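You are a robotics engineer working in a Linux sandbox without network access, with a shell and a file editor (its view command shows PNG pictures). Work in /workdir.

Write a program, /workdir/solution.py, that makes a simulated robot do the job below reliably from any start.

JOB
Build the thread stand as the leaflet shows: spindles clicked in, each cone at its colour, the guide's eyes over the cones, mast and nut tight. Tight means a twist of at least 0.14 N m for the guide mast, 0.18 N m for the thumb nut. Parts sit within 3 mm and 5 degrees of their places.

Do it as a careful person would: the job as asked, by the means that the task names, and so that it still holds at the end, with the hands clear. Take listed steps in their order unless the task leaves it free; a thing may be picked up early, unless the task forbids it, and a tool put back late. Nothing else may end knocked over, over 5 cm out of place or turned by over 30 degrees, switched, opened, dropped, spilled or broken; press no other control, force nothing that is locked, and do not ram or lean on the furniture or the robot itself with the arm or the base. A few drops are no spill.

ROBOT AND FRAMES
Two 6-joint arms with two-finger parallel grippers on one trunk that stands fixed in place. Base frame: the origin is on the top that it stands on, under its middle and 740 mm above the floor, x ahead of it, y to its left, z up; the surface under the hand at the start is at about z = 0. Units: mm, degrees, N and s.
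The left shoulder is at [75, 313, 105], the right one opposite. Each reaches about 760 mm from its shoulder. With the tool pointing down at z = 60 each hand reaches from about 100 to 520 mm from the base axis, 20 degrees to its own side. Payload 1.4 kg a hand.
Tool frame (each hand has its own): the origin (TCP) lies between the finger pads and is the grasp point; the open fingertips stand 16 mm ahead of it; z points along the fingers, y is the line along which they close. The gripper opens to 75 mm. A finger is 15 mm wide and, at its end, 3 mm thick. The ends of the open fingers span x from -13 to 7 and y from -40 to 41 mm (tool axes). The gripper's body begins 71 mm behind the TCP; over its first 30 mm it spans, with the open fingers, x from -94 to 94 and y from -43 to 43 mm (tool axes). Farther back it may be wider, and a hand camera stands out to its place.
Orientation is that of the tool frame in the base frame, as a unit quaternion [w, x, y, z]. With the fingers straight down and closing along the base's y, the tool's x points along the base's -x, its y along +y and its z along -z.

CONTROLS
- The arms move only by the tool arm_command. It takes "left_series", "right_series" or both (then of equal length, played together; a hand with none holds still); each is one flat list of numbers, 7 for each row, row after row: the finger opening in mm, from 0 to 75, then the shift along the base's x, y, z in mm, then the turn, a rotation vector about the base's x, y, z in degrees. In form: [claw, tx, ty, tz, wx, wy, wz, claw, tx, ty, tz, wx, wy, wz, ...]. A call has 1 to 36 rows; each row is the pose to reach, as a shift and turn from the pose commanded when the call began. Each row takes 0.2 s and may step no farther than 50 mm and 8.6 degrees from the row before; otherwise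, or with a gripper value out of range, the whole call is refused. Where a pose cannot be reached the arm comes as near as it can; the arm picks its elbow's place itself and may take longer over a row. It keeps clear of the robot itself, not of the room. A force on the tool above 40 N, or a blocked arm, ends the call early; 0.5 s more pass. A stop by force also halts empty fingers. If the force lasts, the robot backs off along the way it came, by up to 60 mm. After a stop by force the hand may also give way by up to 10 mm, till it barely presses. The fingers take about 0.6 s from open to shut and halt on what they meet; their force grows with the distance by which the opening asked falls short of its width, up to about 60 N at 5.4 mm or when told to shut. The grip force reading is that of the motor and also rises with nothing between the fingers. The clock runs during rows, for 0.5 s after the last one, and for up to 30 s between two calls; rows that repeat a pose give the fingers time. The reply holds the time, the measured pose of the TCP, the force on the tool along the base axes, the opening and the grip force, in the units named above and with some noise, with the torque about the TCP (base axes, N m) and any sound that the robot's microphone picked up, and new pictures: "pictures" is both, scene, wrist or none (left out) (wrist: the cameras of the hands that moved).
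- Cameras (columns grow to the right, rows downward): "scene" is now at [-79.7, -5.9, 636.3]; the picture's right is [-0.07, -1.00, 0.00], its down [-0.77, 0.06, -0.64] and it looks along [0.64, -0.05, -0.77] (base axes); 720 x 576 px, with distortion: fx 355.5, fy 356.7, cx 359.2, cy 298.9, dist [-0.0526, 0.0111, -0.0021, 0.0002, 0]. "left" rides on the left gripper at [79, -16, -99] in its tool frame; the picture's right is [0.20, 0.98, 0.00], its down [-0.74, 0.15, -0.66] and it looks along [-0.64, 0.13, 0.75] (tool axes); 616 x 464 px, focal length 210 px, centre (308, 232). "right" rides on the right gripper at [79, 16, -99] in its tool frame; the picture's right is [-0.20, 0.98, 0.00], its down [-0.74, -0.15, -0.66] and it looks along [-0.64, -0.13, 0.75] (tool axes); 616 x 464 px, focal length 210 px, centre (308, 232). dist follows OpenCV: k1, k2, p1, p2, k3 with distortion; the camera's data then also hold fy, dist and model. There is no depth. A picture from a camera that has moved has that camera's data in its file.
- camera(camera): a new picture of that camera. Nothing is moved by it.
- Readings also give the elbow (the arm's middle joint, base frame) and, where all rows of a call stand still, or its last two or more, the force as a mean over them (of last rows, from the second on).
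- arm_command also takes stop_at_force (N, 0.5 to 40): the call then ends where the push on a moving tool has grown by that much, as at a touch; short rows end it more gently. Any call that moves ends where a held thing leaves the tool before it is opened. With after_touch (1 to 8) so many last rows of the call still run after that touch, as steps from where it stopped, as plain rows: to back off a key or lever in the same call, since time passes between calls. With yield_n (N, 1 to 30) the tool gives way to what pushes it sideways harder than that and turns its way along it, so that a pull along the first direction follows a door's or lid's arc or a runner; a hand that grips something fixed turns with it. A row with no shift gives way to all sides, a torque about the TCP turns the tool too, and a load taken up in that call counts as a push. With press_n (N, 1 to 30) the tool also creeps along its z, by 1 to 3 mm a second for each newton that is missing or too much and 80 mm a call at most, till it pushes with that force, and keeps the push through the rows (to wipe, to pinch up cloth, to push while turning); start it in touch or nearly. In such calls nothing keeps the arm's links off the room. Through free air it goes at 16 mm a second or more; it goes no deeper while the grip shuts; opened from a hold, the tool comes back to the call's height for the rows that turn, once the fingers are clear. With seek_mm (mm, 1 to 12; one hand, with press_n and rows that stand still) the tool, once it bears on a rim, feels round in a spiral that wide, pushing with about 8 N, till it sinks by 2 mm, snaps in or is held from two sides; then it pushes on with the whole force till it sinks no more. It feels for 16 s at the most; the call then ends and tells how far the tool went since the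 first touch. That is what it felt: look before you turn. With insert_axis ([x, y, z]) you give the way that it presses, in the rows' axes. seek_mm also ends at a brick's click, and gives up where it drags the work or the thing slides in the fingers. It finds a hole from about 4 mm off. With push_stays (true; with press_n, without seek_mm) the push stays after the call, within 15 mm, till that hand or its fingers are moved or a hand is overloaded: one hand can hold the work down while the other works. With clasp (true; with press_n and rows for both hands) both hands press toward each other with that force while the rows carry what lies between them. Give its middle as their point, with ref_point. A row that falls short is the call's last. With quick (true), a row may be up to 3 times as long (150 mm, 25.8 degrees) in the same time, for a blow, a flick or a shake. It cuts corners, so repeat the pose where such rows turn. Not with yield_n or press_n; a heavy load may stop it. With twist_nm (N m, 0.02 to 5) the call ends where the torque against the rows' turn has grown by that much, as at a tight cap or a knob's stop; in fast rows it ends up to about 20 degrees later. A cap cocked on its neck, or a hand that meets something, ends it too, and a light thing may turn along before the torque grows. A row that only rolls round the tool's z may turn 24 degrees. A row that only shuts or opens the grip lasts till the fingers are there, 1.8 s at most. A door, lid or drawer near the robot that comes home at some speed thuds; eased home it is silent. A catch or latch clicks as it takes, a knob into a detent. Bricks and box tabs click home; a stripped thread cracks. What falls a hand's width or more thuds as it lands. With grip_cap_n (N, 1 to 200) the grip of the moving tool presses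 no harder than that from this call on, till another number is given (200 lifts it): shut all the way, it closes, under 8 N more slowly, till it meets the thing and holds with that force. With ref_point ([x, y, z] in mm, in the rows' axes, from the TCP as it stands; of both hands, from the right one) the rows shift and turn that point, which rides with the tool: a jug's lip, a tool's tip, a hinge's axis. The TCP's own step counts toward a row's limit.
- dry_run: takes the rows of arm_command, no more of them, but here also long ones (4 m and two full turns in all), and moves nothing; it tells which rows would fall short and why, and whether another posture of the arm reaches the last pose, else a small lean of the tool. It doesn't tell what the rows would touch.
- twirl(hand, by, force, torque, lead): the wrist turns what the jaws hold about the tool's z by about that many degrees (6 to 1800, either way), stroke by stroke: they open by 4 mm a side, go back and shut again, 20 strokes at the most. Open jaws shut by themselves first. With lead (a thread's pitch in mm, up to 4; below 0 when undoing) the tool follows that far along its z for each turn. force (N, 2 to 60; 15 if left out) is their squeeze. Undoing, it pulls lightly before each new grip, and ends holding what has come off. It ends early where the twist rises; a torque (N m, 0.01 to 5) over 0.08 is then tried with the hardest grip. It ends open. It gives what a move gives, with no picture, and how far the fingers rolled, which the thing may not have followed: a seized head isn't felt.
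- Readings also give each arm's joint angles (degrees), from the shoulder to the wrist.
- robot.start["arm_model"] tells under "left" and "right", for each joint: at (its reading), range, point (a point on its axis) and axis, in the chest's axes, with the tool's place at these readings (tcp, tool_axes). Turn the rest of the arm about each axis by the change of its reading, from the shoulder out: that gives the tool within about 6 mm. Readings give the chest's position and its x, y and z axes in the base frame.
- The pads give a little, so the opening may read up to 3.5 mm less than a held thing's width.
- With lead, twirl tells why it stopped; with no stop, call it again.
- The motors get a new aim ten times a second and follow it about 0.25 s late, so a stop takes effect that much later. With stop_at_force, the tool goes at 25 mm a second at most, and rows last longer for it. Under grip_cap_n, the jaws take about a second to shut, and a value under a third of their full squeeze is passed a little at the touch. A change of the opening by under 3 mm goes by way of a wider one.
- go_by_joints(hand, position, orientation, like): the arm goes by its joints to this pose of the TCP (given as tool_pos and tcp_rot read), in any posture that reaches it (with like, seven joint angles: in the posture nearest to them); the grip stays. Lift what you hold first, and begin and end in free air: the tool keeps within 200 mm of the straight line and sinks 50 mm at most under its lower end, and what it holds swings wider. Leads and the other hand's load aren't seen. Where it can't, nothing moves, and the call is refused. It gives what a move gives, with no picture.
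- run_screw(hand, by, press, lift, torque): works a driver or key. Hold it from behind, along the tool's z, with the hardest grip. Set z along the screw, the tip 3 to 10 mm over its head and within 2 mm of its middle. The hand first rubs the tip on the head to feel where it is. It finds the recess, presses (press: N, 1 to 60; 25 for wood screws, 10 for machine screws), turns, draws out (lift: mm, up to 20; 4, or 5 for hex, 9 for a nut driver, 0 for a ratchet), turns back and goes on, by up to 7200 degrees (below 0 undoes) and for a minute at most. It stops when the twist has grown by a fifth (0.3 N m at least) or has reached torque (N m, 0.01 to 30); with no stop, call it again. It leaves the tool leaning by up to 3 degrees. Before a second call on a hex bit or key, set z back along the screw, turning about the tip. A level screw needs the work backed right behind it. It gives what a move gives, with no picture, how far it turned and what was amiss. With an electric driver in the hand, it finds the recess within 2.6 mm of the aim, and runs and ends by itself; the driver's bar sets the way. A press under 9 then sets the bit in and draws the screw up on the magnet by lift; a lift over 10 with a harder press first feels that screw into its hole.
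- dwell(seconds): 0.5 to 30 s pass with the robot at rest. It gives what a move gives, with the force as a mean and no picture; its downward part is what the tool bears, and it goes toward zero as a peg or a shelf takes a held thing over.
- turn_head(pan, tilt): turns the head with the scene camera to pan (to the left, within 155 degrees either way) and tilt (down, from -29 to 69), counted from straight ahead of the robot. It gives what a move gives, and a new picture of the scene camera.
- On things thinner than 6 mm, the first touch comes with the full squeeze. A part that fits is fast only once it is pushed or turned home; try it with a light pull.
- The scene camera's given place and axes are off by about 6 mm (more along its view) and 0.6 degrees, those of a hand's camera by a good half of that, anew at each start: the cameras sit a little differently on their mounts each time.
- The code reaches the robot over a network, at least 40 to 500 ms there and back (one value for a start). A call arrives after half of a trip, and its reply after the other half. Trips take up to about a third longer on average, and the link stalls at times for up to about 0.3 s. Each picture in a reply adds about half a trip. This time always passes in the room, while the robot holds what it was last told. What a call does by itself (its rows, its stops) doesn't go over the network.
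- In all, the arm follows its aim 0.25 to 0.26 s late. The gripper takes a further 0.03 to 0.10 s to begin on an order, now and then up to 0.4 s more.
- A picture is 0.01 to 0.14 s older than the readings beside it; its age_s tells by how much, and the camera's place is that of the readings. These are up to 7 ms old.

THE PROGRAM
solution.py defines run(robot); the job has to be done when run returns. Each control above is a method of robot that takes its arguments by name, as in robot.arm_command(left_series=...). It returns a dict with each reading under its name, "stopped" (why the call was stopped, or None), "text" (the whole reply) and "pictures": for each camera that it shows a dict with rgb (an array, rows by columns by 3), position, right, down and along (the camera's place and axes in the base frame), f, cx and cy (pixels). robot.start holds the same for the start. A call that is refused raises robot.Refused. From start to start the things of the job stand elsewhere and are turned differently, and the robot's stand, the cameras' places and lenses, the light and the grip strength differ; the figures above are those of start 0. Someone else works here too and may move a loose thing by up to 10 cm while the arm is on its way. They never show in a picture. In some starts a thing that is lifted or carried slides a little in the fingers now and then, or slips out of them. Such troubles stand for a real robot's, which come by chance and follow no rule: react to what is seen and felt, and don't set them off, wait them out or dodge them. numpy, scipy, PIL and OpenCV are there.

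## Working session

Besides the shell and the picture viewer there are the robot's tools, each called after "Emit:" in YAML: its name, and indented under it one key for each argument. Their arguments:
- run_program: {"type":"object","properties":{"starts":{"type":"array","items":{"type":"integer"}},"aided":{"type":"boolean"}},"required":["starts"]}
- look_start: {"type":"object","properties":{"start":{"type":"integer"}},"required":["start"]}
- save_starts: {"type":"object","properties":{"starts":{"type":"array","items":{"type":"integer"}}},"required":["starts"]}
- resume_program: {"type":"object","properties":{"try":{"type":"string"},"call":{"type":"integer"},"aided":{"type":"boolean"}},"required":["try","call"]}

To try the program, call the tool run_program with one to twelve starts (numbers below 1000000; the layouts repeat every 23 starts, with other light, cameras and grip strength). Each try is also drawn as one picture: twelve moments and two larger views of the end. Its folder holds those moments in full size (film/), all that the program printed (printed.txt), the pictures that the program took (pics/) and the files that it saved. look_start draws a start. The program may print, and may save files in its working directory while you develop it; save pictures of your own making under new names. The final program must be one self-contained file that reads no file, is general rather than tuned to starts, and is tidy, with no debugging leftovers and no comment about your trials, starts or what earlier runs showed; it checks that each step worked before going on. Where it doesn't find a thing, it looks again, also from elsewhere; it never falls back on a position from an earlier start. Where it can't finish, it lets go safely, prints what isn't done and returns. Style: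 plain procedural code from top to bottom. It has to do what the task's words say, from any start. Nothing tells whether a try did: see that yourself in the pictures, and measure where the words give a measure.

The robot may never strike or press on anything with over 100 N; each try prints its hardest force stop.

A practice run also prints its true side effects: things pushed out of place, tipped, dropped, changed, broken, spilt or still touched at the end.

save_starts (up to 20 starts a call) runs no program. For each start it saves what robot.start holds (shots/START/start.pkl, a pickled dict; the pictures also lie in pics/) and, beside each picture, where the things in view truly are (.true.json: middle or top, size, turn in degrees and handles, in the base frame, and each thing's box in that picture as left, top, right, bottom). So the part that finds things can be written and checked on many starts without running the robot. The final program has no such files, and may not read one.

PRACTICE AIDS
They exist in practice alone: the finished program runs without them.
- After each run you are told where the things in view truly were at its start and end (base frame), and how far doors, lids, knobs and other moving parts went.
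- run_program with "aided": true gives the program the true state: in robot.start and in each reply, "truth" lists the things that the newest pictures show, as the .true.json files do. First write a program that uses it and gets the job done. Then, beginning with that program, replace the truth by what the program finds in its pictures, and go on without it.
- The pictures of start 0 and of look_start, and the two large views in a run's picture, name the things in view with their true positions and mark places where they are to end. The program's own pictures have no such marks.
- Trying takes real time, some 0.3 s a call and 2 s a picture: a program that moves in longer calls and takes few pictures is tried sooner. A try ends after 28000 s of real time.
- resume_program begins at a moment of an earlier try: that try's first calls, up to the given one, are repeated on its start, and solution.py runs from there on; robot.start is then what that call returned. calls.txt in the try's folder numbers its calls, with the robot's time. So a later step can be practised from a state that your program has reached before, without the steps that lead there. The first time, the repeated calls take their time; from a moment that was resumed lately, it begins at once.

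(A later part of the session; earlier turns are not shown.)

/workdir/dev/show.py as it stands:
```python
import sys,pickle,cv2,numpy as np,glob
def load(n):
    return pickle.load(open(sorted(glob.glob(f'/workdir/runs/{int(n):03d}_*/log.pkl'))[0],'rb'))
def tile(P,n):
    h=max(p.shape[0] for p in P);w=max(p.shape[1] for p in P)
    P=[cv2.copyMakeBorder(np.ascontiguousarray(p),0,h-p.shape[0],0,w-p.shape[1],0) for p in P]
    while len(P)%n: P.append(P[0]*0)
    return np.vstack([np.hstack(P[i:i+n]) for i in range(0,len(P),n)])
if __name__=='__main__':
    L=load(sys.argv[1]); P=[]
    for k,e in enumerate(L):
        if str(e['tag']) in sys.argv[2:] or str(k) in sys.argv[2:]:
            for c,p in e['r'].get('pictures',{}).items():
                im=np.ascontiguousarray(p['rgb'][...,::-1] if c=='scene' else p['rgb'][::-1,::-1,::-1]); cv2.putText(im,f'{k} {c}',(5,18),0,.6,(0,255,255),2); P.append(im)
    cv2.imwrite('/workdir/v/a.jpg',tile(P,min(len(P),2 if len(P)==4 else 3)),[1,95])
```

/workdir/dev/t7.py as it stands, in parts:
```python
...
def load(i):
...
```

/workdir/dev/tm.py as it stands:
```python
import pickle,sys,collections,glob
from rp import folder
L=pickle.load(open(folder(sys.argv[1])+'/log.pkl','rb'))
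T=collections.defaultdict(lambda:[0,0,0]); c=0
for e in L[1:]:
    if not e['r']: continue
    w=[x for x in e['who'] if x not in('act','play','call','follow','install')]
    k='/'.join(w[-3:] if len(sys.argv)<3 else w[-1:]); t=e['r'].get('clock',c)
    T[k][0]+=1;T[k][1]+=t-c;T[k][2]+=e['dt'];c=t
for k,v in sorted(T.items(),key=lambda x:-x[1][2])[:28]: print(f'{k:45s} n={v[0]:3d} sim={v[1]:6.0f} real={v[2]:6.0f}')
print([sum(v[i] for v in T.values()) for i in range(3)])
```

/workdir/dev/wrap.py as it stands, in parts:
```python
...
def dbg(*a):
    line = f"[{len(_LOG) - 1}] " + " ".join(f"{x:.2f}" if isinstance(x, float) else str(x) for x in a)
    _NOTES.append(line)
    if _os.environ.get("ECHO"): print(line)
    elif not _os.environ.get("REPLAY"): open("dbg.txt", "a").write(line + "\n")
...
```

```bash
cd /workdir; cat dev/rp.py; cat dev/lib.py; grep -nE "TROUBLE|STOPPED.*left the|thud|find|glance \[.+\]" runs/017_start52/dbg.txt | cut -c1-170 | tail -n +16
```

```text
"""Replay: rp.replay(run_folder, hook) runs that try's own solution.py (or the given one) on its logged replies."""
import os,sys,glob,pickle,cv2,numpy as np,re
os.environ["REPLAY"]="1"
from show import tile
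class Done(BaseException): pass
def folder(f): return glob.glob(f'/workdir/runs/{f}')[0] if '_' in f else glob.glob(f'/workdir/runs/{int(f.split(":")[0]):03d}_start{f.split(":")[1]}')[0]
def pics(d):
    L=pickle.load(open(d+'/log.pkl','rb')); F=sorted(glob.glob(d+'/pics/*.png'),key=lambda f:int(os.path.basename(f).split('_')[0])); F=[f for f in F if not os.path.basename(f).startswith('000')]
    need=[(i,c) for i,e in enumerate(L) if i and e['r'] for c in e['r']['pictures']]
    return L,dict(zip(need,F[-len(need):] if len(F)>len(need) and os.environ.get('TAIL') else F))
class Fake:
    class Refused(Exception): pass
    def __init__(s,d,stop): s.L,s.F=pics(d); s.start=s.L[0]['r']; s.i=0; s.stop=stop
    def __getattr__(s,name):
        def call(**k):
            s.i+=1
            if s.i>=len(s.L) or s.i>s.stop: raise Done
            e=s.L[s.i]
            if e['name']!=name: print('diverged at',s.i,name,e['name']); raise Done
            if e['r'] is None: raise s.Refused(e['refused'])
            r=dict(e['r']); r['pictures']={c:dict(p,rgb=cv2.imread(s.F[s.i,c])[...,::-1]) for c,p in r['pictures'].items()}
            return r
        return call
def overlay(G,view,names=None,s=1):
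    im=np.uint8(view['rgb'][...,::-1]).copy(); im=cv2.resize(im,None,fx=s,fy=s,interpolation=cv2.INTER_CUBIC)
    for n in G['PARTS'] if names is None else names:
        X=G['outline'](view,G['PARTS'][n]['kind'],G['part_pose'](n),G['standing_frusta'](n))[0]
        for u,v in ((G['pixels_of'](view,X)+.5)*s).astype(int): im[v:v+1+(s>2),u:u+1+(s>2)]=(255,0,255)
    return im if view['camera']=='scene' else np.ascontiguousarray(im[::-1,::-1])
def replay(f,stop=10**9,hook=None,src=None):
    d=folder(f); G={}; exec(compile(open(src or d+'/solution.py').read(),'solution.py','exec'),G); R=Fake(d,stop); G['R']=R
    if hook:
        look=G['look']
        def hooked(*a,**k):
            v=look(*a,**k); hook(G,R.i,v); return v
        G['look']=hooked
    try: G['run'](R)
    except Done: pass
    return G
if __name__=='__main__':
    # rp.py raw|fit RUN:START scale idx...
    mode,f,s=sys.argv[1],sys.argv[2],float(sys.argv[3]); want=list(map(int,sys.argv[4:])); P=[]
    def add(i,im):
        if s>1: h,w=im.shape[:2]; im=np.ascontiguousarray(im[int(h*.3):int(h*.88),int(w*.27):int(w*.73)])
        cv2.putText(im,str(i),(5,18),0,.6,(0,255,255),2); P.append(im)
    if mode=='raw':
        L,F=pics(folder(f))
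        for w in want:
            (i,c),p=max(((k,p) for k,p in F.items() if k[0]<=w),key=lambda x:x[0]); im=cv2.resize(cv2.imread(p),None,fx=s,fy=s,interpolation=cv2.INTER_CUBIC); add(i,im if c=='scene' else np.ascontiguousarray(im[::-1,::-1]))
    else: replay(f,max(want),lambda G,i,v: add(i,overlay(G,v,s=s)) if i in want else None)
    cv2.imwrite('/workdir/v/a.jpg',tile(P,min(len(P),2 if len(P)==4 else 3)),[1,92])
import os,sys,glob,pickle,json,time
sys.path.insert(0,'/workdir/dev')
from show import tile
for _f in sorted(glob.glob('/workdir/src/p*.py')): exec(compile(open(_f).read(),_f,'exec'))
def dbg(*a):
    if os.environ.get("ECHO"): print(*a)
    NOTES.append(a)
NOTES=[]
np.set_printoptions(suppress=True,linewidth=190,precision=2)
def ortho(view,name,rgb,w=40,z0=-8,z1=None,s=6,draw=True):
    kind=PARTS[name]['kind'];pose=PARTS[name]['fit']['pose'] if PARTS[name].get('fit') else part_pose(name); eye=camera_pose(view)[0]
    z1=z1 or HEIGHT[kind]+8; c=pose[0]+pose[1][:,2]*(z0+z1)/2
    d=(c-eye)/norm(c-eye); u=np.cross(d,pose[1][:,2]);u/=norm(u); v=np.cross(u,d); hh=max((z1-z0)/2,w*.8)
    a,b=np.meshgrid(np.arange(-w,w,1/s),np.arange(hh,-hh,-1/s))
    im=cv2.remap(np.ascontiguousarray(rgb[...,::-1]),np.float32(pixels_of(view,c+a[...,None]*u+b[...,None]*v)),None,cv2.INTER_CUBIC); im=(255*(im/255)**.7).astype(np.uint8)
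    if draw:
      for X in outline(view,kind,pose,standing_frusta(name))[0]:
        r=X-eye; Y=eye+r*((c-eye)@d)/(r@d)-c; cv2.circle(im,(int((Y@u+w)*s+.5),int((hh-Y@v)*s+.5)),1,(255,0,255),-1)
    return im
def overlay(view,rgb,names=None,s=1):
    im=np.ascontiguousarray(rgb[...,::-1]).copy(); im[cv2.Canny(view['hidden'].astype(np.uint8)*255,50,100)>0]=(255,255,0); im=cv2.resize(im,None,fx=s,fy=s,interpolation=cv2.INTER_CUBIC)
    for n in names or PARTS:
        X=outline(view,PARTS[n]['kind'],part_pose(n),standing_frusta(n))[0]
        for u,v in ((pixels_of(view,X)+.5)*s).astype(int): im[v:v+1+(s>1),u:u+1+(s>1)]=(255,0,255)
    return im if view['camera']=='scene' else np.ascontiguousarray(im[::-1,::-1])
def report():
    sd=np.sqrt(np.diag(BELIEF['cov']))
    for h in SIDE:
        sc=np.r_[np.full(18,1/DEG),1,1,1,np.full(3,1/DEG),1,1,1,np.full(3,1/DEG)]; v=value(h)*sc; s=sd[BELIEF['slots'][h]]*sc
        print(h,'off',v[:6],'flex',v[7:11],'play',v[12:18],'seat',v[18:24],'foot',v[24:],'sd',s[18:21])
    print('scene',value('scene')*np.r_[1,1,1,np.full(3,1/DEG)],'plate',part_pose('plate')[0],heading(part_pose('plate')[1])/DEG)
513:[509] STOPPED stopped in row 9 (right hand): the held thing left the tool; the commanded pose is now the measured one
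515:[510] TROUBLE the right arm was stopped: stopped in row 9 (right hand): the held thing left the tool; the commanded pose is now the measured one
519:[518] find yellow scene 0.66 [ 477. -219.    0.]
624:[612] STOPPED stopped in row 11 (right hand): the held thing left the tool; the commanded pose is now the measured one
625:[612] TEXT heard: thud
627:[613] TROUBLE the right arm was stopped: stopped in row 11 (right hand): the held thing left the tool; the commanded pose is now the measured one
631:[622] find guide scene 0.75 [161. -73.   0.]
942:[1030] TROUBLE the nut does not get tight
949:[1041] TROUBLE the nut is not between the fingers
955:[1049] TROUBLE the nut is not where it was
961:[1057] TROUBLE the nut is not where it was
```

```bash
cd /workdir; for s in 47 48 49 52 53 54 55 58 59 63 65 68; do echo "== $s picks $(grep -c '\] gap' runs/017_start$s/dbg.txt) slid $(grep -c SLID runs/017_start$s/dbg.txt) $(grep -E 'glance \[.+\]' runs/017_start$s/dbg.txt | cut -d' ' -f4- | sort | uniq -c | tr -s ' ' | tr '\n' ';')"; grep "held" runs/017_start$s/dbg.txt | python3 -c "
import sys,re
for l in sys.stdin:
    m=re.search(r'held (\S+) \[(.*)\]',l)
    if m:
        v=[float(x) for x in m.group(2).split()]
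        if max(map(abs,v[:3]))>2.5 or max(map(abs,v[3:]))>3: print('   ',l.strip())
"; done
```

```text
== 47 picks 5 slid 10 
    [74]   held 26.90 [ 9.69 -1.19 -7.13  0.31  4.5  -0.36]
    [817]   held 10.70 [-2.53  0.32  1.43  0.11 -0.18  0.25]
    [829]   held 10.70 [-5.03  0.39  0.64  0.39  8.78 -0.94]
    [836]   held 10.70 [-3.14  0.05 -0.47  0.35  4.31 -0.7 ]
    [887]   held 10.70 [-3.34  0.27  0.65  0.27  4.47 -0.41]
    [891]   held 10.70 [-0.15  0.18  1.86  0.09 -4.25  0.63]
== 48 picks 2 slid 2 
== 49 picks 21 slid 7 
    [707]   held 33.20 [ 0.08 -0.26  1.42  0.14  3.52 -0.11]
    [709]   held 33.20 [-2.01  0.18  0.75 -0.14 -5.26  0.1 ]
    [992]   held 28.30 [ 1.    0.06 -1.12 -0.06  4.28  0.08]
== 52 picks 22 slid 4 
    [693]   held 28.10 [ 0.21 -0.03 -0.01 -0.09  4.08  0.1 ]
== 53 picks 6 slid 0 
== 54 picks 4 slid 8 
    [599]   held 10.80 [-4.97 -0.83  3.76  0.38  0.83 -0.51]
    [604]   held 10.60 [ 4.75  0.51 -4.01 -0.45 -1.73  0.59]
    [613]   held 10.80 [ 7.3   0.47 -2.5  -0.   -1.15  0.05]
    [635]   held 10.80 [-6.4   0.72 -2.79  0.81  4.36 -1.6 ]
== 55 picks 19 slid 5  1 glance ['adapter 3'];
    [455]   held 33.60 [-0.   -0.25  1.58  0.16  3.51 -0.13]
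    [459]   held 33.60 [-1.52  0.43  0.28  0.07 -5.08  0.03]
    [505]   held 33.00 [ 0.01 -0.37  0.86  0.12  3.31  0.19]
    [720]   held 28.20 [ 0.7  -0.29 -0.48 -0.28  3.39  0.32]
== 58 picks 19 slid 6 
    [69]   held 26.40 [-0.45 -0.58  4.64  0.2  -1.09 -0.15]
    [76]   held 26.40 [ 6.45 -0.12 -5.35  0.02  3.04 -0.02]
    [458]   held 33.30 [ 0.45  0.04  0.93  0.09  4.9  -0.11]
    [498]   held 32.00 [ 0.31 -0.26  1.05  0.15  3.59  0.2 ]
== 59 picks 13 slid 5 
    [70]   held 26.30 [ 7.45  0.53 -6.6  -0.15  3.68  0.19]
    [627]   held 10.70 [  0.62  -0.17  -0.43  -1.14 -12.98  -0.19]
    [630]   held 10.70 [-0.23 -0.06  3.62  0.68  9.82 -0.64]
    [641]   held 10.70 [ 0.51  0.03 -1.68  0.51  4.13 -0.23]
    [664]   held 10.70 [ 1.39  0.14 -5.15 -1.01 -7.24  0.17]
    [667]   held 10.70 [-0.51 -0.15  3.75  0.87  1.64  2.56]
== 63 picks 22 slid 4  1 glance ['yellow'];
    [401]   held 33.50 [-0.07 -0.15  2.41 -0.18  3.23  0.2 ]
    [405]   held 33.40 [-1.79  0.63  0.22  0.26 -5.93  0.03]
    [449]   held 33.90 [ 0.51 -0.46  1.37 -0.16  4.7   0.24]
== 65 picks 20 slid 4 
    [414]   held 10.60 [ 6.36 -0.13  0.09  0.09  5.91 -0.04]
    [419]   held 10.60 [-3.27  0.08 -0.05  0.04 -2.53 -0.03]
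    [423]   held 10.60 [-2.75  0.28 -0.22 -0.34 -2.95  0.07]
== 68 picks 25 slid 4 
    [1706]   held 34.10 [-0.27 -0.24  2.03 -0.29  5.37  0.39]
    [1888]   held 28.10 [ 0.58 -0.02 -0.37 -0.02  4.41  0.02]
```

```bash
cd /workdir; awk -F'[][]' '($2>=58 && $2<=88) || ($2>=800 && $2<=900)' runs/017_start47/dbg.txt | cut -c1-210 | grep -v -E "travel|miss \["
```

```text
[58] gap 26.90 [ 0.64 -0.29  0.65]
[60]   look right mast:Y(0.92/0.78/0.8/0.9)
[60]   held 26.90 [ 0.17  0.98  0.03 -0.35  0.03  0.17]
[63]   look right mast:Y(0.83/0.64/0.8/0.4) plate:Y(0.99/0.95/0.4/0.6)
[63]   held 26.90 [-0.01 -0.01 -0.09  0.02 -0.02  0.02]
[65]   look right mast:Y(0.82/0.63/0.8/0.5) plate:Y(0.99/0.93/0.4/0.2)
[65]   held 26.90 [ 0.03 -0.03 -0.    0.    0.05 -0.01]
[71]   lowered [-0.    0.27 -1.62] [ 0.  -0.5 -0.2]
[72]   lowered [ 8.77 10.28 -1.7 ] [0.3 1.9 0.8]
[74]   look right mast:Y(0.82/0.63/0.8/5.3 SLID) plate:Y(0.99/0.93/0.4/0.2)
[74]   held 26.90 [ 9.69 -1.19 -7.13  0.31  4.5  -0.36]
[80]   lowered [ 2.2   1.43 -2.84] [-0.4  0.   0.3]
[81]   lowered [ 8.03  8.02 -2.81] [0.9 0.8 2.7]
[83]   look right mast:Y(0.87/0.64/0.8/1.2) plate:Y(0.99/0.93/0.4/0.3)
[83]   held 26.90 [ 1.17 -0.03 -1.52  0.33  0.31  0.29]
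[85]   lowered [ 2.02  1.61 -2.56] [-0.3 -0.3 -0.7]
[86]   lowered [ 0.21  1.36 -8.86] [-0.7 -0.5  0.9]
[87]   look right mast:Y(0.82/0.62/0.8/1.1) plate:Y(0.97/0.93/0.4/0.3)
[87]   held 26.90 [-0.42 -0.04  0.49  0.11 -0.12  0.13]
[87]   lowered [ 0.3   0.58 -9.02] 0.45
[88] screw 4.13 113.77 -16.23
[801]   look right mast:Y(0.86/0.68/0.8/0.7) plate:Y(0.98/0.91/0.5/0.6)
[801]   height 0.14 14.69
[803]   look right plate:Y(1.00/0.94/0.3/0.5) mast:Y(0.84/0.69/0.6/0.6)
[803] PLACED mast True True [-0.01  0.05  0.26] 0.15 0.00
[803] STATE spindle [ 56.  56. -12.]
[804]   glance []
[804] PLAN spindle 3 left 1.54 50.00 [505.33 362.43   8.91] [ 56.  56. -12.]
[810]   look left spindle 3:Y(0.56/0.54/0.8/1.4) adapter 3:Y spindle 2:Y spindle 1:Y spindle 0:Y
[812]   look left spindle 3:Y(0.72/0.62/0.8/1.3)
[815] gap 10.70 [-0.29  0.4  -0.89]
[817]   look left spindle 3:Y(0.66/0.49/0.7/1.3)
[817]   held 10.70 [-2.53  0.32  1.43  0.11 -0.18  0.25]
[820]   look left spindle 3:Y(0.74/0.65/0.7/0.8) plate:Y(0.88/0.55/0.7/0.4)
[820]   held 10.70 [-0.69  0.18  0.92  0.4  -0.12  0.48]
[822]   look left spindle 3:Y(0.70/0.59/0.7/0.7) plate:Y(0.92/0.50/0.7/0.6)
[822]   held 10.70 [-0.25  0.01  0.1   0.    0.11 -0.  ]
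[828]   lowered [ 0.79  1.08 -7.51] [-0.5 -0.5 -0.6]
[829]   look left spindle 3:Y(0.73/0.58/0.7/2.7 SLID) plate:Y(0.91/0.46/0.8/0.6)
[829]   held 10.70 [-5.03  0.39  0.64  0.39  8.78 -0.94]
[829]   lowered [ 1.27 -3.31 -4.14] 8.91
[831]   press 6 [-1.1  1.1  6.6] [-0.    0.45 -1.99]
[833]   look left spindle 3:Y(0.69/0.55/0.7/0.3) plate:Y(0.84/0.33/0.8/0.7)
[833]   held 10.70 [-0.41 -0.06 -0.96  0.28  0.98 -0.04]
[834]   press 9 [-3.   3.4 12.2] [ 2.1   2.53 -3.03]
[836]   look left spindle 3:Y(0.71/0.57/0.6/1.4 SLID) plate:Y(0.83/0.33/0.8/0.6)
[836]   held 10.70 [-3.14  0.05 -0.47  0.35  4.31 -0.7 ]
[837]   press 13 [-4.2  3.8 17.5] [ 2.25  2.13 -3.48]
[839]   look left spindle 3:Y(0.71/0.56/0.6/0.4) plate:Y(0.84/0.33/0.8/0.4)
[839]   held 10.70 [ 0.32 -0.07 -0.74  0.02  0.37 -0.01]
[840]   press 18 [-5.4  3.4 20.4] [ 1.99  2.86 -7.55]
[842]   look left spindle 3:Y(0.70/0.58/0.6/0.7) plate:Y(0.82/0.31/0.8/0.4)
[842]   held 10.70 [ 0.37 -0.03 -0.87 -0.12  0.48  0.01]
[842] TROUBLE the spindle does not click in
[842] STATE spindle [ 56.  56. -12.]
[846]   look left spindle 3:Y(0.67/0.55/0.6/1.2)
[846]   held 10.70 [ 0.17  0.02 -0.2   0.57  0.03  0.22]
[856]   look left spindle 3:N(0.25/0.17/1.0/1.8 SLID)
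[856] TROUBLE the spindle did not stay as it was set down
[856] STATE spindle [ 56.  56. -12.]
[860]   look scene plate:Y pad 0:Y adapter 2:Y guide:Y adapter 1:Y pad 3:Y nut:Y red:Y pad 1:Y adapter 0:Y blue:Y green:Y yellow:Y pad 2:Y adapter 3:Y mast:Y spindle 3:N(0.26/0.15/1.0/2.4) spindle 2:Y spindle 1
[860] find spindle 3 scene 0.32 [229. 137.   0.]
[862]   look scene plate:Y pad 0:Y adapter 2:Y guide:Y adapter 1:Y pad 3:Y nut:Y red:Y pad 1:Y adapter 0:Y blue:Y green:Y yellow:Y pad 2:Y adapter 3:Y mast:Y spindle 3:N(0.21/0.14/1.0/2.0) spindle 2:Y spindle 1
[862] find spindle 3 scene 0.45 [135. 232.   0.]
[864]   look scene plate:Y pad 0:Y guide:Y adapter 2:Y adapter 1:Y nut:Y red:Y pad 3:Y pad 1:Y blue:Y green:Y adapter 0:Y yellow:Y adapter 3:Y pad 2:Y spindle 3:N(0.16/0.20/1.0/0.1) mast:Y spindle 1:Y spindle 2
[864] find spindle 3 scene 0.43 [150. 116.   0.]
[866]   look scene plate:Y pad 0:Y adapter 2:Y guide:Y adapter 1:Y pad 3:Y nut:Y red:Y pad 1:Y adapter 0:Y blue:Y green:Y yellow:Y pad 2:Y adapter 3:Y spindle 3:N(0.44/0.36/0.8/0.6) mast:Y spindle 2:Y spindle 1
[866] find spindle 3 scene 0.42 [151. 120.   0.]
[866] PLAN spindle 2 left 1.57 50.00 [527.49 323.17   9.02] [ 56.  56. -12.]
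[869]   look left spindle 2:Y(0.75/0.58/0.8/1.1) adapter 3:Y spindle 1:Y spindle 0:Y
[871]   look left spindle 2:Y(0.85/0.67/0.8/2.0)
[876] gap 10.70 [ 0.6  -0.41  0.11]
[878]   look left spindle 2:Y(0.73/0.53/0.7/0.7)
[878]   held 10.70 [-0.15  0.34 -0.15 -0.05 -0.32  0.15]
[881]   look left spindle 2:Y(0.70/0.63/0.7/1.0) plate:Y(0.85/0.57/0.7/0.4)
[881]   held 10.70 [-0.61  0.08  0.44  0.34 -0.27  0.37]
[883]   look left spindle 2:Y(0.71/0.57/0.7/1.1) plate:Y(0.89/0.54/0.7/0.5)
[883]   held 10.70 [ 0.25 -0.06  0.26 -0.01  1.05 -0.14]
[886]   lowered [ 1.25  1.04 -6.51] [-0.5  0.4 -0.5]
[887]   look left spindle 2:Y(0.75/0.58/0.7/1.6 SLID) plate:Y(0.92/0.48/0.7/0.5)
[887]   held 10.70 [-3.34  0.27  0.65  0.27  4.47 -0.41]
[887]   lowered [ 1.03 -2.88 -3.64] 4.31
[889]   press 6 [-1.1  2.1  8.1] [ 0.2   0.35 -2.76]
[891]   look left spindle 2:Y(0.71/0.54/0.7/0.6) plate:Y(0.90/0.39/0.8/0.2)
[891]   held 10.70 [-0.15  0.18  1.86  0.09 -4.25  0.63]
[892]   press 9 [-2.8  2.  11.4] [ 1.83  1.29 -3.13]
[894]   look left spindle 2:Y(0.74/0.54/0.7/0.9) plate:Y(0.89/0.38/0.8/0.2)
[894]   held 10.70 [ 0.12 -0.04  0.06  0.01 -0.93  0.11]
[895] TEXT heard: snap
[895]   press 13 [-2.6  2.7 17.1] [ 2.38  0.72 -4.04]
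[899]   look left plate:Y(0.81/0.58/0.6/0.3) spindle 2:Y(0.83/0.63/0.9/0.5) mast:Y
[899] PLACED spindle 2 True True [0.05 0.01 0.13] 0.12 31.04
[899] STATE spindle [ 56. -56. -12.]
[900]   glance []
[900] PLAN spindle 3 right 1.30 50.00 [165.54 126.51   0.  ] [ 56. -56. -12.]
```

```bash
cd /workdir/dev; time python3 rp.py fit 17:47 3 817 822 829 842 883 899
```

```text
Trying again, as the mast does not get tight.
Trying again, as the mast does not get tight.
Trying again, as the spindle does not click in.
Trying again, as the spindle did not stay as it was set down.
calls 900 cpu 73 real 47
real	0m47.900s
user	1m11.796s
sys	0m1.233s
```

View /workdir/v/a.jpg

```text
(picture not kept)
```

```bash
cd /workdir; cat > dev/held.py <<'E'
import sys,re,glob,pickle,numpy as np
for d in sorted(glob.glob(f'/workdir/runs/{sys.argv[1]}_*')):
    L=pickle.load(open(d+'/log.pkl','rb')); name=None; k=0
    for l in open(d+'/dbg.txt'):
        if 'PLAN' in l: name=l.split('PLAN ')[1][:16]
        if '] gap' in l: k=0
        m=re.search(r'\[(\d+)\]\s+held (\S+) \[(.*)\]',l)
        if m:
            k+=1; v=np.array([float(x) for x in m.group(3).split()])
            if k<=2 and (abs(v[:3]).max()>float(sys.argv[2]) or abs(v[3:]).max()>1.5*float(sys.argv[2])): print(d[-2:],name,k,l.strip())
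E
python3 dev/held.py 017 1.3; echo; python3 dev/held.py 014 1.5
```

```text
47 spindle 3 left 1 1 [817]   held 10.70 [-2.53  0.32  1.43  0.11 -0.18  0.25]
49 spindle 1 left 2 1 [473]   held 10.60 [ 0.34 -0.15  1.74 -0.5  -2.67 -1.1 ]
49 adapter 3 left 3 2 [707]   held 33.20 [ 0.08 -0.26  1.42  0.14  3.52 -0.11]
52 spindle 2 left 2 1 [209]   held 10.70 [-1.83 -0.05 -0.15  0.19 -0.96  0.21]
52 pad 3 right 3.41 1 [313]   held 54.80 [ 0.32 -0.21  1.67 -0.04  0.41 -0.03]
54 spindle 0 right  1 [568]   held 10.60 [ 2.33 -0.38 -1.34  0.45 -1.16  0.05]
54 spindle 3 left 1 1 [599]   held 10.80 [-4.97 -0.83  3.76  0.38  0.83 -0.51]
55 pad 3 left 2.08  1 [426]   held 54.60 [-1.57  0.15  0.11 -0.09  0.11  0.11]
55 adapter 2 left 3 1 [505]   held 33.00 [ 0.01 -0.37  0.86  0.12  3.31  0.19]
55 green right 0.13 1 [624]   held 42.60 [-1.49 -0.66  0.73  0.37 -0.84 -0.19]
55 guide left 1.48  1 [680]   held 29.70 [-1.76  0.21  0.27  0.06 -0.28 -0.51]
58 mast right 0.22  2 [69]   held 26.40 [-0.45 -0.58  4.64  0.2  -1.09 -0.15]
58 spindle 1 left 1 1 [221]   held 10.60 [-2.48 -0.01  1.4  -0.15 -0.34 -0.11]
58 spindle 1 left 1 2 [224]   held 10.60 [ 0.07  0.01  1.71  0.12 -0.61  0.  ]
58 spindle 2 left 1 1 [247]   held 10.60 [ 1.35  0.13 -0.44 -0.27 -1.69 -0.1 ]
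58 adapter 2 left 3 1 [451]   held 33.30 [-1.41  0.17  0.76  0.13 -1.1  -0.09]
58 adapter 0 left 2 1 [498]   held 32.00 [ 0.31 -0.26  1.05  0.15  3.59  0.2 ]
59 spindle 0 left 2 2 [597]   held 10.70 [ 0.5  -0.15 -0.18  1.57  1.15  2.  ]
59 spindle 1 left 2 1 [627]   held 10.70 [  0.62  -0.17  -0.43  -1.14 -12.98  -0.19]
59 spindle 1 left 2 2 [630]   held 10.70 [-0.23 -0.06  3.62  0.68  9.82 -0.64]
59 spindle 2 left 1 1 [664]   held 10.70 [ 1.39  0.14 -5.15 -1.01 -7.24  0.17]
59 spindle 2 left 1 2 [667]   held 10.70 [-0.51 -0.15  3.75  0.87  1.64  2.56]
59 spindle 3 left 1 1 [699]   held 10.70 [-0.33 -0.22  1.41 -0.11 -0.52 -0.19]
59 adapter 0 left 4 1 [834]   held 33.30 [-1.59  0.08  0.51 -0.14 -0.09 -0.01]
63 spindle 0 left 1 1 [149]   held 10.70 [-1.43  0.42 -0.68 -0.18 -0.37  0.13]
63 pad 1 left 4.39  1 [256]   held 54.60 [-1.47  0.3   0.09 -0.31  0.12  0.22]
63 pad 3 left 3.11  1 [352]   held 52.00 [-2.05  0.12 -0.1   0.85  0.09 -0.62]
63 adapter 2 left 1 2 [449]   held 33.90 [ 0.51 -0.46  1.37 -0.16  4.7   0.24]
65 mast left 0.05 5 1 [56]   held 26.70 [-1.45  0.4   0.95 -0.19 -0.67  0.04]
65 spindle 3 left 2 2 [414]   held 10.60 [ 6.36 -0.13  0.09  0.09  5.91 -0.04]
65 spindle 2 left 1 2 [493]   held 10.60 [-0.98  0.08  1.17  0.64 -2.39  0.67]
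65 adapter 1 left 2 1 [657]   held 31.80 [ 0.12  0.06  1.29 -0.02  2.23  0.02]
65 adapter 0 left 7 1 [719]   held 33.30 [ 0.15  0.16 -1.89 -0.3  -0.91 -0.36]
65 guide left 1.13  1 [870]   held 29.70 [-2.18 -0.08  0.59  0.05  0.17 -0.91]
68 spindle 1 left 2 1 [1435]   held 10.50 [ 1.75 -0.09 -0.82 -0.09  1.15 -0.73]
68 adapter 2 left 1 1 [1681]   held 33.40 [-1.45 -0.06  0.03  0.12  0.11 -0.07]
68 adapter 0 left 3 1 [1706]   held 34.10 [-0.27 -0.24  2.03 -0.29  5.37  0.39]

t0 spindle 0 left 2 1 [174]   held 10.40 [ 1.85 -0.31 -0.01  0.18  0.72 -0.09]
t0 spindle 3 left 0 1 [285]   held 10.40 [ 1.71  0.21 -1.51 -0.09  0.09  0.08]
13 spindle 1 left 0 1 [218]   held 10.60 [-1.22  0.37  1.92 -0.52 -1.13 -0.21]
13 adapter 1 left 3 1 [403]   held 32.40 [-0.36 -0.28  1.18  0.19  3.36  0.4 ]
19 spindle 2 left 0 1 [259]   held 10.70 [-3.35  0.02  2.62  0.02 -0.37  0.01]
19 adapter 3 left 2 1 [447]   held 34.00 [-4.86 -0.42  5.47 -0.14  3.49  0.32]
```

```bash
cd /workdir; grep -E "spindle|rack" runs/017_start48/dbg.txt | grep -v "look scene" | cut -c1-170 | grep -E "rack|PLAN|TROUBLE|spindle .:[YN?]\(" | head -40; awk -F'[][]' '($2>=585 && $2<=650)' runs/017_start54/dbg.txt | cut -c1-170 | grep -v -E "travel|miss \[|look scene"
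```

```text
[6] rack 0.51 [ 580.97 -675.9     9.  ]
[38]   look right plate:?() nut:Y blue:Y red:Y green:Y yellow:Y spindle 3:N(0.34/0.14/0.7/0.1)
[223] PLAN spindle 3 right 5.28 60.00 [ 495.79 -583.2     9.01] [ 56.  56. -12.]
[229]   look right spindle 3:N(0.40/0.27/0.8/0.4)
[229] TROUBLE the spindle is not where it was
[233] PLAN spindle 3 right 5.51 60.00 [ 495.85 -583.19    9.01] [ 56.  56. -12.]
[236]   look right spindle 3:N(0.03/0.06/0.8/0.4)
[236] TROUBLE the spindle is not where it was
[240] PLAN spindle 3 right 5.79 60.00 [ 495.88 -583.25    9.01] [ 56.  56. -12.]
[243]   look right spindle 3:N(0.37/0.20/0.8/2.3 SLID) spindle 2:N(0.42/0.28/0.8/1.3) spindle 1:N(0.43/0.42/0.8/1.6)
[243] TROUBLE the spindle is not where it was
[253] PLAN spindle 2 right 7.17 60.00 [ 521.7  -606.72    9.  ] [ 56.  56. -12.]
[256]   look right spindle 2:Y(0.57/0.33/0.4/0.6) spindle 3:Y
[258]   look right spindle 2:?()
[260] TROUBLE the fingers missed the spindle
[271] PLAN spindle 3 right 7.24 60.00 [ 500.56 -584.3     8.96] [ 56.  56. -12.]
[274]   look right spindle 3:N(0.39/0.31/0.8/2.5 SLID)
[274] TROUBLE the spindle is not where it was
[284] PLAN spindle 3 right 7.87 60.00 [ 500.7  -584.44    8.96] [ 56.  56. -12.]
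[287]   look right spindle 3:N(0.03/0.05/0.8/0.8)
[287] TROUBLE the spindle is not where it was
[585]   look right plate:Y(0.96/0.81/0.6/0.6) spindle 0:Y(0.80/0.63/1.0/0.4) mast:Y
[585] PLACED spindle 0 True True [0.03 0.01 0.16] 0.11 15.09
[585] STATE spindle [ 56.  56. -12.]
[586]   glance []
[586] PLAN spindle 3 left 1.24 50.00 [427.84 271.18   8.99] [ 56.  56. -12.]
[591]   look left spindle 3:Y(0.55/0.38/0.8/2.1 SLID) adapter 1:Y pad 3:Y spindle 2:Y spindle 1:Y
[593]   look left spindle 3:Y(0.58/0.41/0.8/1.6)
[597] gap 10.80 [ 0.03  3.77 -0.22]
[599]   look left spindle 3:Y(0.67/0.51/0.7/2.4)
[599]   held 10.80 [-4.97 -0.83  3.76  0.38  0.83 -0.51]
[602]   look left spindle 3:Y(0.78/0.67/0.7/1.1) plate:Y(0.69/0.53/0.6/0.5)
[602]   held 10.60 [ 0.22  0.1   0.14  1.44 -0.46  1.2 ]
[604]   look left spindle 3:Y(0.78/0.64/0.7/2.5 SLID) plate:Y(0.65/0.53/0.6/1.7)
[604]   held 10.60 [ 4.75  0.51 -4.01 -0.45 -1.73  0.59]
[610]   lowered [ 13.24 -22.61  15.25] [-0.8 -0.3  9. ]
[611]   lowered [ 14.32 -25.71  14.8 ] [-0.7 -0.5  9.3]
[613]   look left spindle 3:Y(0.57/0.55/0.7/2.8 SLID) plate:Y(0.69/0.57/0.6/2.1)
[613]   held 10.80 [ 7.3   0.47 -2.5  -0.   -1.15  0.05]
[619]   lowered [ 14.08 -11.84   9.97] [-0.1  0.   8.7]
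[620]   lowered [ 16.58 -15.86   8.14] [-0.6 -1.2  9. ]
[622]   look left spindle 3:Y(0.57/0.51/0.7/1.6) plate:Y(0.66/0.56/0.6/1.0)
[622]   held 10.60 [ 0.83  0.23 -0.85 -0.21  0.31  0.12]
[628]   lowered [  9.72 -12.58   3.61] [ 1.6 -1.7  6.9]
[629]   lowered [ 14.14 -16.65  -0.77] [-0.6 -0.7  6.3]
[631]   look left spindle 3:N(0.38/0.40/0.7/1.5 SLID) plate:Y(0.73/0.41/0.7/1.4)
[631] TROUBLE the spindle has shifted in the fingers
[631] STATE spindle [ 56.  56. -12.]
[635]   look left spindle 3:Y(0.50/0.45/0.7/3.3 SLID)
[635]   held 10.80 [-6.4   0.72 -2.79  0.81  4.36 -1.6 ]
[645]   look left spindle 3:N(0.26/0.22/1.0/0.3)
[645] TROUBLE the spindle did not stay as it was set down
[645] STATE spindle [ 56.  56. -12.]
[649] rack 0.24 [454.96 127.27   9.  ]
[649] find spindle 3 scene 0.47 [242.  21.   0.]
```

```bash
cd /workdir/dev; python3 rp.py raw 17:48 1 6 229; cp ../v/a.jpg ../v/b.jpg; python3 rp.py raw 17:54 1 591 593 599 602 613 649; python3 - <<'E'
import cv2,numpy as np
a=cv2.imread('/workdir/v/a.jpg');b=cv2.imread('/workdir/v/b.jpg')
w=max(a.shape[1],b.shape[1]); f=lambda x:np.pad(x,((0,0),(0,w-x.shape[1]),(0,0)))
cv2.imwrite('/workdir/v/a.jpg',np.vstack([f(b),f(a)]))
E
```

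```text
(no output)
```

View /workdir/v/a.jpg

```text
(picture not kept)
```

```bash
cd /workdir; awk -F'[][]' '($2>=900)' runs/017_start59/dbg.txt | cut -c1-150 | grep -E "PLAN|TROUBLE|find|adapter .:N|glance" | head -24; grep -E "find adapter|missing" runs/017_start59/dbg.txt | head -12; echo; awk -F'[][]' '($2>=405 && $2<=440)' runs/017_start65/dbg.txt | cut -c1-150 | grep -v -E "travel|miss \[|look scene" | head -24; echo;  awk -F'[][]' '($2>=163 && $2<=176)' runs/017_start58/dbg.txt | cut -c1-150
python3 - <<'E'
import pickle,numpy as np
np.set_printoptions(suppress=True,precision=0)
for s in (52,63):
    L=pickle.load(open(f'runs/017_start{s}/log.pkl','rb'))
    for i,e in enumerate(L):
        if e['r'] and e['r'].get('stopped') and 'left the tool' in e['r']['stopped']:
            h='left' if 'left hand' in e['r']['stopped'] else 'right'
            j=max(k for k in range(i) if 'grasp' in L[k].get('who',[]))
            print(s,i,h,'dt',round(e['r']['clock']-L[j]['r']['clock'],1),'from',np.array(L[j]['r'][h+'_tool_pos']),'at',np.array(e['r'][h+'_tool_pos']),'gap',L[j]['r'][h+'_finger_gap'],L[i-1]['r'].get(h+'_finger_gap'),e['r'][h+'_finger_gap'],'force',L[j]['r'][h+'_grasp_force'],'rows',len(e['args'][h+'_series'])//7,e['who'][-5:])
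E
```

```text
[922]   glance []
[926] find adapter 3 scene 0.00 None
[932] PLAN adapter 3 left 3.98 40.00 [121.85 861.48  -0.  ] [-56. -56.  10.]
[935]   look left adapter 3:N(0.04/0.02/1.0/0.4)
[935] TROUBLE the adapter is not where it was
[939] find adapter 3 scene 0.00 None
[945] PLAN adapter 3 left 4.05 40.00 [121.65 861.15  -0.  ] [-56. -56.  10.]
[948]   look left adapter 3:N(0.07/0.03/1.0/1.0)
[948] TROUBLE the adapter is not where it was
[952] find adapter 3 scene 0.00 None
[954]   look scene plate:Y nut:Y pad 2:Y guide:Y blue:Y adapter 0:Y pad 0:Y adapter 1:Y pad 3:Y yellow:Y green:Y pad 1:Y red:Y adapter 3:N(0.44/0.35/0
[954] find adapter 3 scene 0.33 [133. 874.   0.]
[956] find adapter 3 scene 0.00 None
[958] find adapter 3 scene 0.00 None
[960] find adapter 3 scene 0.00 None
[962]   look scene plate:Y nut:Y pad 2:Y guide:Y blue:Y adapter 0:Y pad 0:Y adapter 1:Y pad 3:Y yellow:Y green:Y pad 1:Y red:Y adapter 3:N(0.42/0.36/0
[962] find adapter 3 scene 0.32 [133. 888.   0.]
[964] find adapter 3 scene 0.00 None
[966] find adapter 3 scene 0.00 None
[969]   look left adapter 3:N(0.02/0.02/1.0/0.1)
[969] find adapter 3 left 0.00 None
[972] find adapter 3 left 0.00 None
[975] find adapter 3 left 0.00 None
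[978] find adapter 3 left 0.00 None
[6] find adapter 0 scene 0.83 [185. 443.   0.]
[6] find adapter 1 scene 0.80 [482. 550.   0.]
[6] find adapter 2 scene 0.79 [210. 759.   0.]
[6] find adapter 3 scene 0.37 [ 586. -563.    0.]
[8] find adapter 3 scene 0.48 [128. 867.   0.]
[45] missing []
[874] find adapter 3 left 0.00 None
[926] find adapter 3 scene 0.00 None
[939] find adapter 3 scene 0.00 None
[952] find adapter 3 scene 0.00 None
[954] find adapter 3 scene 0.33 [133. 874.   0.]
[956] find adapter 3 scene 0.00 None

[405]   look left spindle 3:Y(0.95/0.76/0.8/0.4)
[409] gap 10.60 [-0.55 -0.07 -0.19]
[411]   look left spindle 3:Y(0.82/0.68/0.6/0.8)
[411]   held 10.60 [ 0.41 -0.13  1.18  0.02 -1.42 -0.08]
[414]   look left spindle 3:Y(0.73/0.63/0.7/2.4 SLID) plate:Y(1.00/0.94/0.3/0.8)
[414]   held 10.60 [ 6.36 -0.13  0.09  0.09  5.91 -0.04]
[416]   look left spindle 3:Y(0.79/0.58/0.7/0.8) plate:Y(1.00/0.96/0.3/0.4)
[416]   held 10.60 [-0.09 -0.12  0.65  0.29 -0.27  0.25]
[418]   lowered [-0.43 -0.69 -4.81] [0.2 1.1 3.6]
[419]   look left spindle 3:Y(0.80/0.58/0.7/1.2 SLID) plate:Y(0.99/0.95/0.3/0.4)
[419]   held 10.60 [-3.27  0.08 -0.05  0.04 -2.53 -0.03]
[419]   lowered [ 1.2  -0.36 -3.54] 2.30
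[421]   press 6 [-0.7  0.2 12.3] [-0.5  -0.19 -0.7 ]
[423]   look left spindle 3:Y(0.83/0.58/0.7/1.3 SLID) plate:Y(0.98/0.95/0.3/0.3)
[423]   held 10.60 [-2.75  0.28 -0.22 -0.34 -2.95  0.07]
[424]   press 9 [-1.1  0.9 13.7] [ 0.46 -1.14 -1.53]
[426]   look left spindle 3:Y(0.84/0.59/0.7/0.1) plate:Y(0.99/0.93/0.3/0.1)
[426]   held 10.60 [-0.1   0.04  0.03 -0.03 -0.09 -0.03]
[427]   press 13 [-2.1  0.5 17.9] [-0.16 -0.97 -1.97]
[429]   look left spindle 3:Y(0.82/0.58/0.7/0.2) plate:Y(0.99/0.93/0.3/0.3)
[429]   held 10.60 [-0.07  0.04  0.02 -0.02 -0.01  0.06]
[430]   press 18 [-2.7  1.8 23. ] [-0.76 -0.89 -3.03]
[432]   look left spindle 3:Y(0.84/0.60/0.7/0.2) plate:Y(0.98/0.94/0.3/0.3)
[432]   held 10.60 [ 0.01  0.02 -0.1  -0.03 -0.1   0.01]

[164]   look right plate:Y(1.00/0.94/0.3/0.3) mast:Y(0.81/0.65/0.6/0.6)
[164] PLACED mast True True [ 0.04 -0.02  0.  ] 0.17 0.00
[164] STATE spindle [ 56. -56. -12.]
[165]   glance []
[165] PLAN spindle 0 right 1.50 50.00 [432.62 213.5    8.64] [ 56. -56. -12.]
[165]   travel right 280 17.47
[168]   look right spindle 0:Y(0.84/0.71/0.8/1.2) spindle 1:Y spindle 2:Y
[170]   look right spindle 0:Y(0.93/0.74/0.7/1.1)
[170]    miss [ 1.71 -1.42 -2.51] [-0.33  0.43  0.3 ]
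[171]    miss [-0.8  -1.05 -2.19] [-0.25  0.76  1.26]
[172]    miss [1.98 2.67 7.11] [ 0.8  -0.3   1.44]
[173]    miss [0.5  0.27 1.36] [0.07 0.21 1.46]
[174]    miss [-1.91 -2.4  -6.77] [-0.69  0.94  1.3 ]
[175] TROUBLE the fingers don't get to the spindle
[175] STATE spindle [ 56. -56. -12.]
[175]   travel right 360 7.90
52 509 right dt 2.2 from [ 477. -224.   86.] at [ 477. -224.  140.] gap 43.5 43.5 0.0 force 52.1 rows 9 ['pick', 'shift', 'follow', 'play', 'act']
52 612 right dt 5.3 from [145. -90.  23.] at [182. -24. 295.] gap 30.7 None 0.0 force 51.8 rows 20 ['bring_over', 'travel', 'follow', 'play', 'act']
63 333 left dt 9.2 from [117. 413.  26.] at [249. 389. 300.] gap 54.0 None 0.0 force 54.8 rows 36 ['bring_over', 'travel', 'follow', 'play', 'act']
63 353 left dt 7.0 from [191. 451.  17.] at [347. 258. 284.] gap 52.0 None 0.0 force 54.3 rows 26 ['bring_over', 'travel', 'follow', 'play', 'act']
63 649 right dt 6.1 from [ 311. -267.   26.] at [ 328. -247.  290.] gap 28.1 None 0.0 force 54.6 rows 24 ['bring_over', 'travel', 'follow', 'play', 'act']
63 676 right dt 6.9 from [ 306. -274.   24.] at [ 307. -279.   62.] gap 30.9 30.9 0.0 force 54.9 rows 12 ['bring_over', 'travel', 'follow', 'play', 'act']
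```

```bash
cd /workdir; python3 dev/tm.py 17:58 2>&1 | tail -30; python3 - <<'E'
import glob,re,collections
C=collections.Counter()
for d in sorted(glob.glob('/workdir/runs/017_*')):
    seq=None
    for l in open(d+'/dbg.txt'):
        if 'PLAN' in l or 'STATE' in l:
            if seq and seq[1]: 
                C[seq[0],len(seq[1])]+=1
                if len(seq[1])>2: print(d[-2:],seq)
            seq=(l.split('PLAN ')[1].split()[0],[]) if 'PLAN' in l else None
        m=re.search(r'lowered \[(.*?)\]',l)
        if m and seq: seq[1].append(tuple(round(float(x),1) for x in m.group(1).split()))
print(sorted(C.items()))
E
```

```text
screw_on                                      n= 92 sim=   443 real=  1194
screw_on/set_grip                             n= 94 sim=   144 real=   321
screw_on/holds_twist                          n= 49 sim=    68 real=   281
fetch/insert/shift                            n= 46 sim=    93 real=   168
insert/bring_over/travel                      n= 19 sim=   114 real=   163
pick/grasp/travel                             n= 29 sim=   166 real=   142
slide_on/lower/shift                          n= 18 sim=    51 real=   136
insert/settle/nudge                           n= 52 sim=    79 real=   111
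check_hold/look/snap                          n= 83 sim=     0 real=    79
grasp/park/travel                             n= 13 sim=    90 real=    71
screw_on/take_stand                           n= 17 sim=    15 real=    65
calibrate/travel                              n= 14 sim=    70 real=    64
fetch/pick/shift                              n= 19 sim=    41 real=    61
grasp/settle/nudge                            n= 44 sim=    66 real=    60
screw_on/holds_twist/relax                    n= 17 sim=    13 real=    59
slide_on/settle/nudge                         n= 11 sim=    17 real=    51
pick/grasp/shift                              n= 20 sim=    49 real=    41
grasp/look/snap                               n= 41 sim=     0 real=    37
glance/snap                                   n= 19 sim=     0 real=    33
pick/grasp/set_grip                           n= 19 sim=    25 real=    31
screw_on/look/snap                            n= 33 sim=     0 real=    28
slide_on/let_go/withdraw                      n= 13 sim=    27 real=    25
slide_on/let_go/set_grip                      n= 13 sim=    13 real=    24
survey/park/travel                            n=  4 sim=    24 real=    22
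bring_over/travel/take_stand                  n= 19 sim=    15 real=    21
calibrate/look/snap                           n= 14 sim=     0 real=    20
inspect/look/snap                             n= 19 sim=     0 real=    18
survey                                        n=  4 sim=    13 real=    17
[922, 1747.7, 3483.469388484955]
47 ('mast', [(-0.0, 0.3, -1.6), (8.8, 10.3, -1.7), (2.2, 1.4, -2.8), (8.0, 8.0, -2.8), (2.0, 1.6, -2.6), (0.2, 1.4, -8.9), (0.3, 0.6, -9.0)])
49 ('spindle', [(-1.8, -0.1, -2.6), (-1.5, 0.0, -2.9), (-0.7, 0.1, -3.1), (0.3, 1.5, -13.5), (0.4, 0.0, -12.8)])
49 ('pad', [(0.9, -0.6, -0.6), (0.9, -0.9, -0.8), (1.5, 0.1, -0.6), (2.0, 0.3, -1.1), (0.7, -2.4, -0.5), (1.3, -2.1, -0.6), (2.0, -1.1, -0.3), (2.8, -0.7, -0.5), (-0.4, -0.8, -0.5), (0.3, -0.6, -0.8), (2.0, -2.6, -0.1), (2.3, -2.6, -0.4), (1.0, 1.8, -6.3), (1.1, 0.2, -5.9)])
49 ('adapter', [(0.1, -0.6, -0.7), (0.2, -0.9, -1.0), (1.2, -1.8, -0.4), (1.3, -1.9, -0.9), (0.3, -2.2, -6.9), (0.5, -3.8, -6.6)])
49 ('adapter', [(1.7, -0.5, -0.1), (2.3, -0.3, -0.4), (1.4, 0.1, -0.0), (1.9, 0.2, -0.3), (1.4, -1.0, 0.0), (1.7, -1.1, -0.2), (1.8, 0.6, 0.1), (2.7, 2.9, -11.9), (2.4, 0.8, -11.8)])
49 ('nut', [(0.0, 0.2, -1.4), (2.7, 2.6, -5.3), (1.7, 1.4, -5.0)])
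52 ('mast', [(1.6, -1.4, -2.0), (2.7, -1.7, -8.5), (2.0, -0.8, -8.8)])
52 ('adapter', [(0.1, -0.9, -1.3), (2.0, -1.8, -11.9), (0.5, -1.6, -12.0)])
52 ('adapter', [(0.5, -0.3, 0.3), (0.8, -0.7, 0.1), (0.2, -0.8, 0.3), (0.9, -0.6, 0.2), (1.2, -1.0, 0.4), (3.2, -0.1, -11.6), (2.6, -0.1, -11.8)])
52 ('guide', [(-0.1, 1.2, -0.6), (0.4, 1.2, -3.0), (1.4, 0.9, -1.5), (0.9, 1.2, -15.9), (-0.4, 0.1, -15.8)])
52 ('nut', [(0.0, -0.7, -0.9), (1.2, -1.6, -0.8), (0.8, 0.1, -1.2), (4.1, -1.6, -5.2), (2.7, -1.0, -5.3)])
54 ('spindle', [(13.2, -22.6, 15.2), (14.3, -25.7, 14.8), (14.1, -11.8, 10.0), (16.6, -15.9, 8.1), (9.7, -12.6, 3.6), (14.1, -16.6, -0.8)])
58 ('mast', [(-1.7, -0.3, -1.3), (4.8, 5.9, -1.3), (2.4, 0.2, -2.8), (1.9, 1.7, -8.1), (1.0, 1.0, -8.0)])
58 ('adapter', [(0.3, 0.8, -2.9), (0.9, 0.9, -11.0), (1.4, 0.3, -11.2)])
58 ('guide', [(0.2, 0.4, -0.9), (0.1, 1.4, -1.1), (1.1, 0.5, -6.6), (0.0, 0.3, -6.7)])
59 ('mast', [(-0.4, -0.7, -2.8), (9.5, -1.3, -3.6), (1.3, -1.8, -1.8), (1.5, 1.3, -7.5), (1.3, 0.8, -7.9)])
59 ('spindle', [(-0.2, -2.4, -1.6), (0.4, -2.1, -2.0), (0.3, 1.4, -7.8), (0.2, 0.5, -7.8)])
59 ('spindle', [(-2.0, -0.7, -2.8), (-1.9, 0.5, -3.0), (0.5, -0.5, -4.1), (0.4, -0.2, -3.3)])
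59 ('pad', [(-0.8, -1.1, -1.2), (-0.8, -1.1, -1.8), (-1.1, -1.6, -1.4), (-1.2, -1.6, -1.7), (-2.4, -1.2, -1.5), (-2.5, -1.3, -1.7), (-0.1, 1.7, -5.6), (0.2, 0.6, -5.2)])
59 ('adapter', [(-1.0, -0.6, -1.2), (-1.0, -0.9, -1.6), (-0.4, -1.0, -1.4), (-0.6, -0.8, -1.6), (-1.0, -0.8, -1.5), (-0.9, -0.9, -1.9), (-1.2, 0.1, -1.2), (-1.2, -0.1, -1.6), (-1.3, -0.6, -1.6), (-1.4, -0.6, -2.0), (0.5, 1.0, -6.2), (0.7, 0.3, -5.8)])
59 ('adapter', [(-1.6, 0.5, -1.2), (0.4, 0.1, -13.0), (0.6, -0.5, -12.6)])
63 ('guide', [(0.2, 0.3, -1.0), (1.8, 0.2, -14.9), (0.3, -0.1, -14.9)])
65 ('spindle', [(0.2, -1.2, -0.6), (1.6, -1.0, -10.1), (0.9, -0.4, -10.1)])
65 ('pad', [(-0.8, -0.2, -0.1), (1.3, -1.1, -12.6), (0.5, -0.1, -12.8)])
65 ('adapter', [(-0.3, 0.3, -0.9), (-0.1, 0.1, -1.3), (-1.2, 0.5, -0.7), (-1.1, 0.4, -1.2), (-0.8, -0.5, -0.6), (-0.6, -0.2, -1.1), (-0.5, -0.1, -0.8), (1.3, -0.3, -6.5), (0.5, 0.3, -6.1)])
65 ('adapter', [(-0.9, -1.1, -0.7), (-0.7, -2.0, -1.8), (-0.8, -0.7, -0.8), (-0.2, -1.3, -1.9), (-0.6, -1.3, -0.6), (1.7, -2.4, -13.4), (0.7, -1.5, -13.6)])
65 ('guide', [(-0.3, 0.2, -0.5), (0.0, 0.1, -0.8), (0.0, 0.8, -0.4), (0.4, 0.4, -0.7), (0.2, -0.8, -0.4), (1.4, -1.0, -4.5), (0.2, -0.0, -6.4)])
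68 ('spindle', [(-1.9, 0.5, -0.8), (-0.1, -0.6, -2.4), (-1.6, 0.6, -0.5), (2.7, -1.1, -11.0), (2.2, -0.5, -11.0)])
68 ('adapter', [(-0.8, 0.6, -0.5), (-0.8, 0.1, -0.9), (0.8, -0.6, -9.4), (-0.2, -0.1, -9.2)])
68 ('guide', [(0.5, -0.1, -1.1), (1.8, -0.2, -14.8), (0.6, 0.2, -14.9)])
68 ('nut', [(-0.4, -0.5, -1.7), (3.6, -1.0, -5.5), (2.2, -0.3, -5.3)])
[(('adapter', 2), 21), (('adapter', 3), 3), (('adapter', 4), 1), (('adapter', 6), 1), (('adapter', 7), 2), (('adapter', 9), 2), (('adapter', 12), 1), (('blue', 2), 7), (('green', 2), 7), (('guide', 2), 2), (('guide', 3), 2), (('guide', 4), 1), (('guide', 5), 1), (('guide', 7), 1), (('mast', 2), 8), (('mast', 3), 1), (('mast', 5), 2), (('mast', 7), 1), (('nut', 2), 3), (('nut', 3), 2), (('nut', 5), 1), (('pad', 2), 29), (('pad', 3), 1), (('pad', 8), 1), (('pad', 14), 1), (('red', 2), 7), (('spindle', 2), 31), (('spindle', 3), 1), (('spindle', 4), 2), (('spindle', 5), 2), (('spindle', 6), 1), (('yellow', 2), 7)]
```

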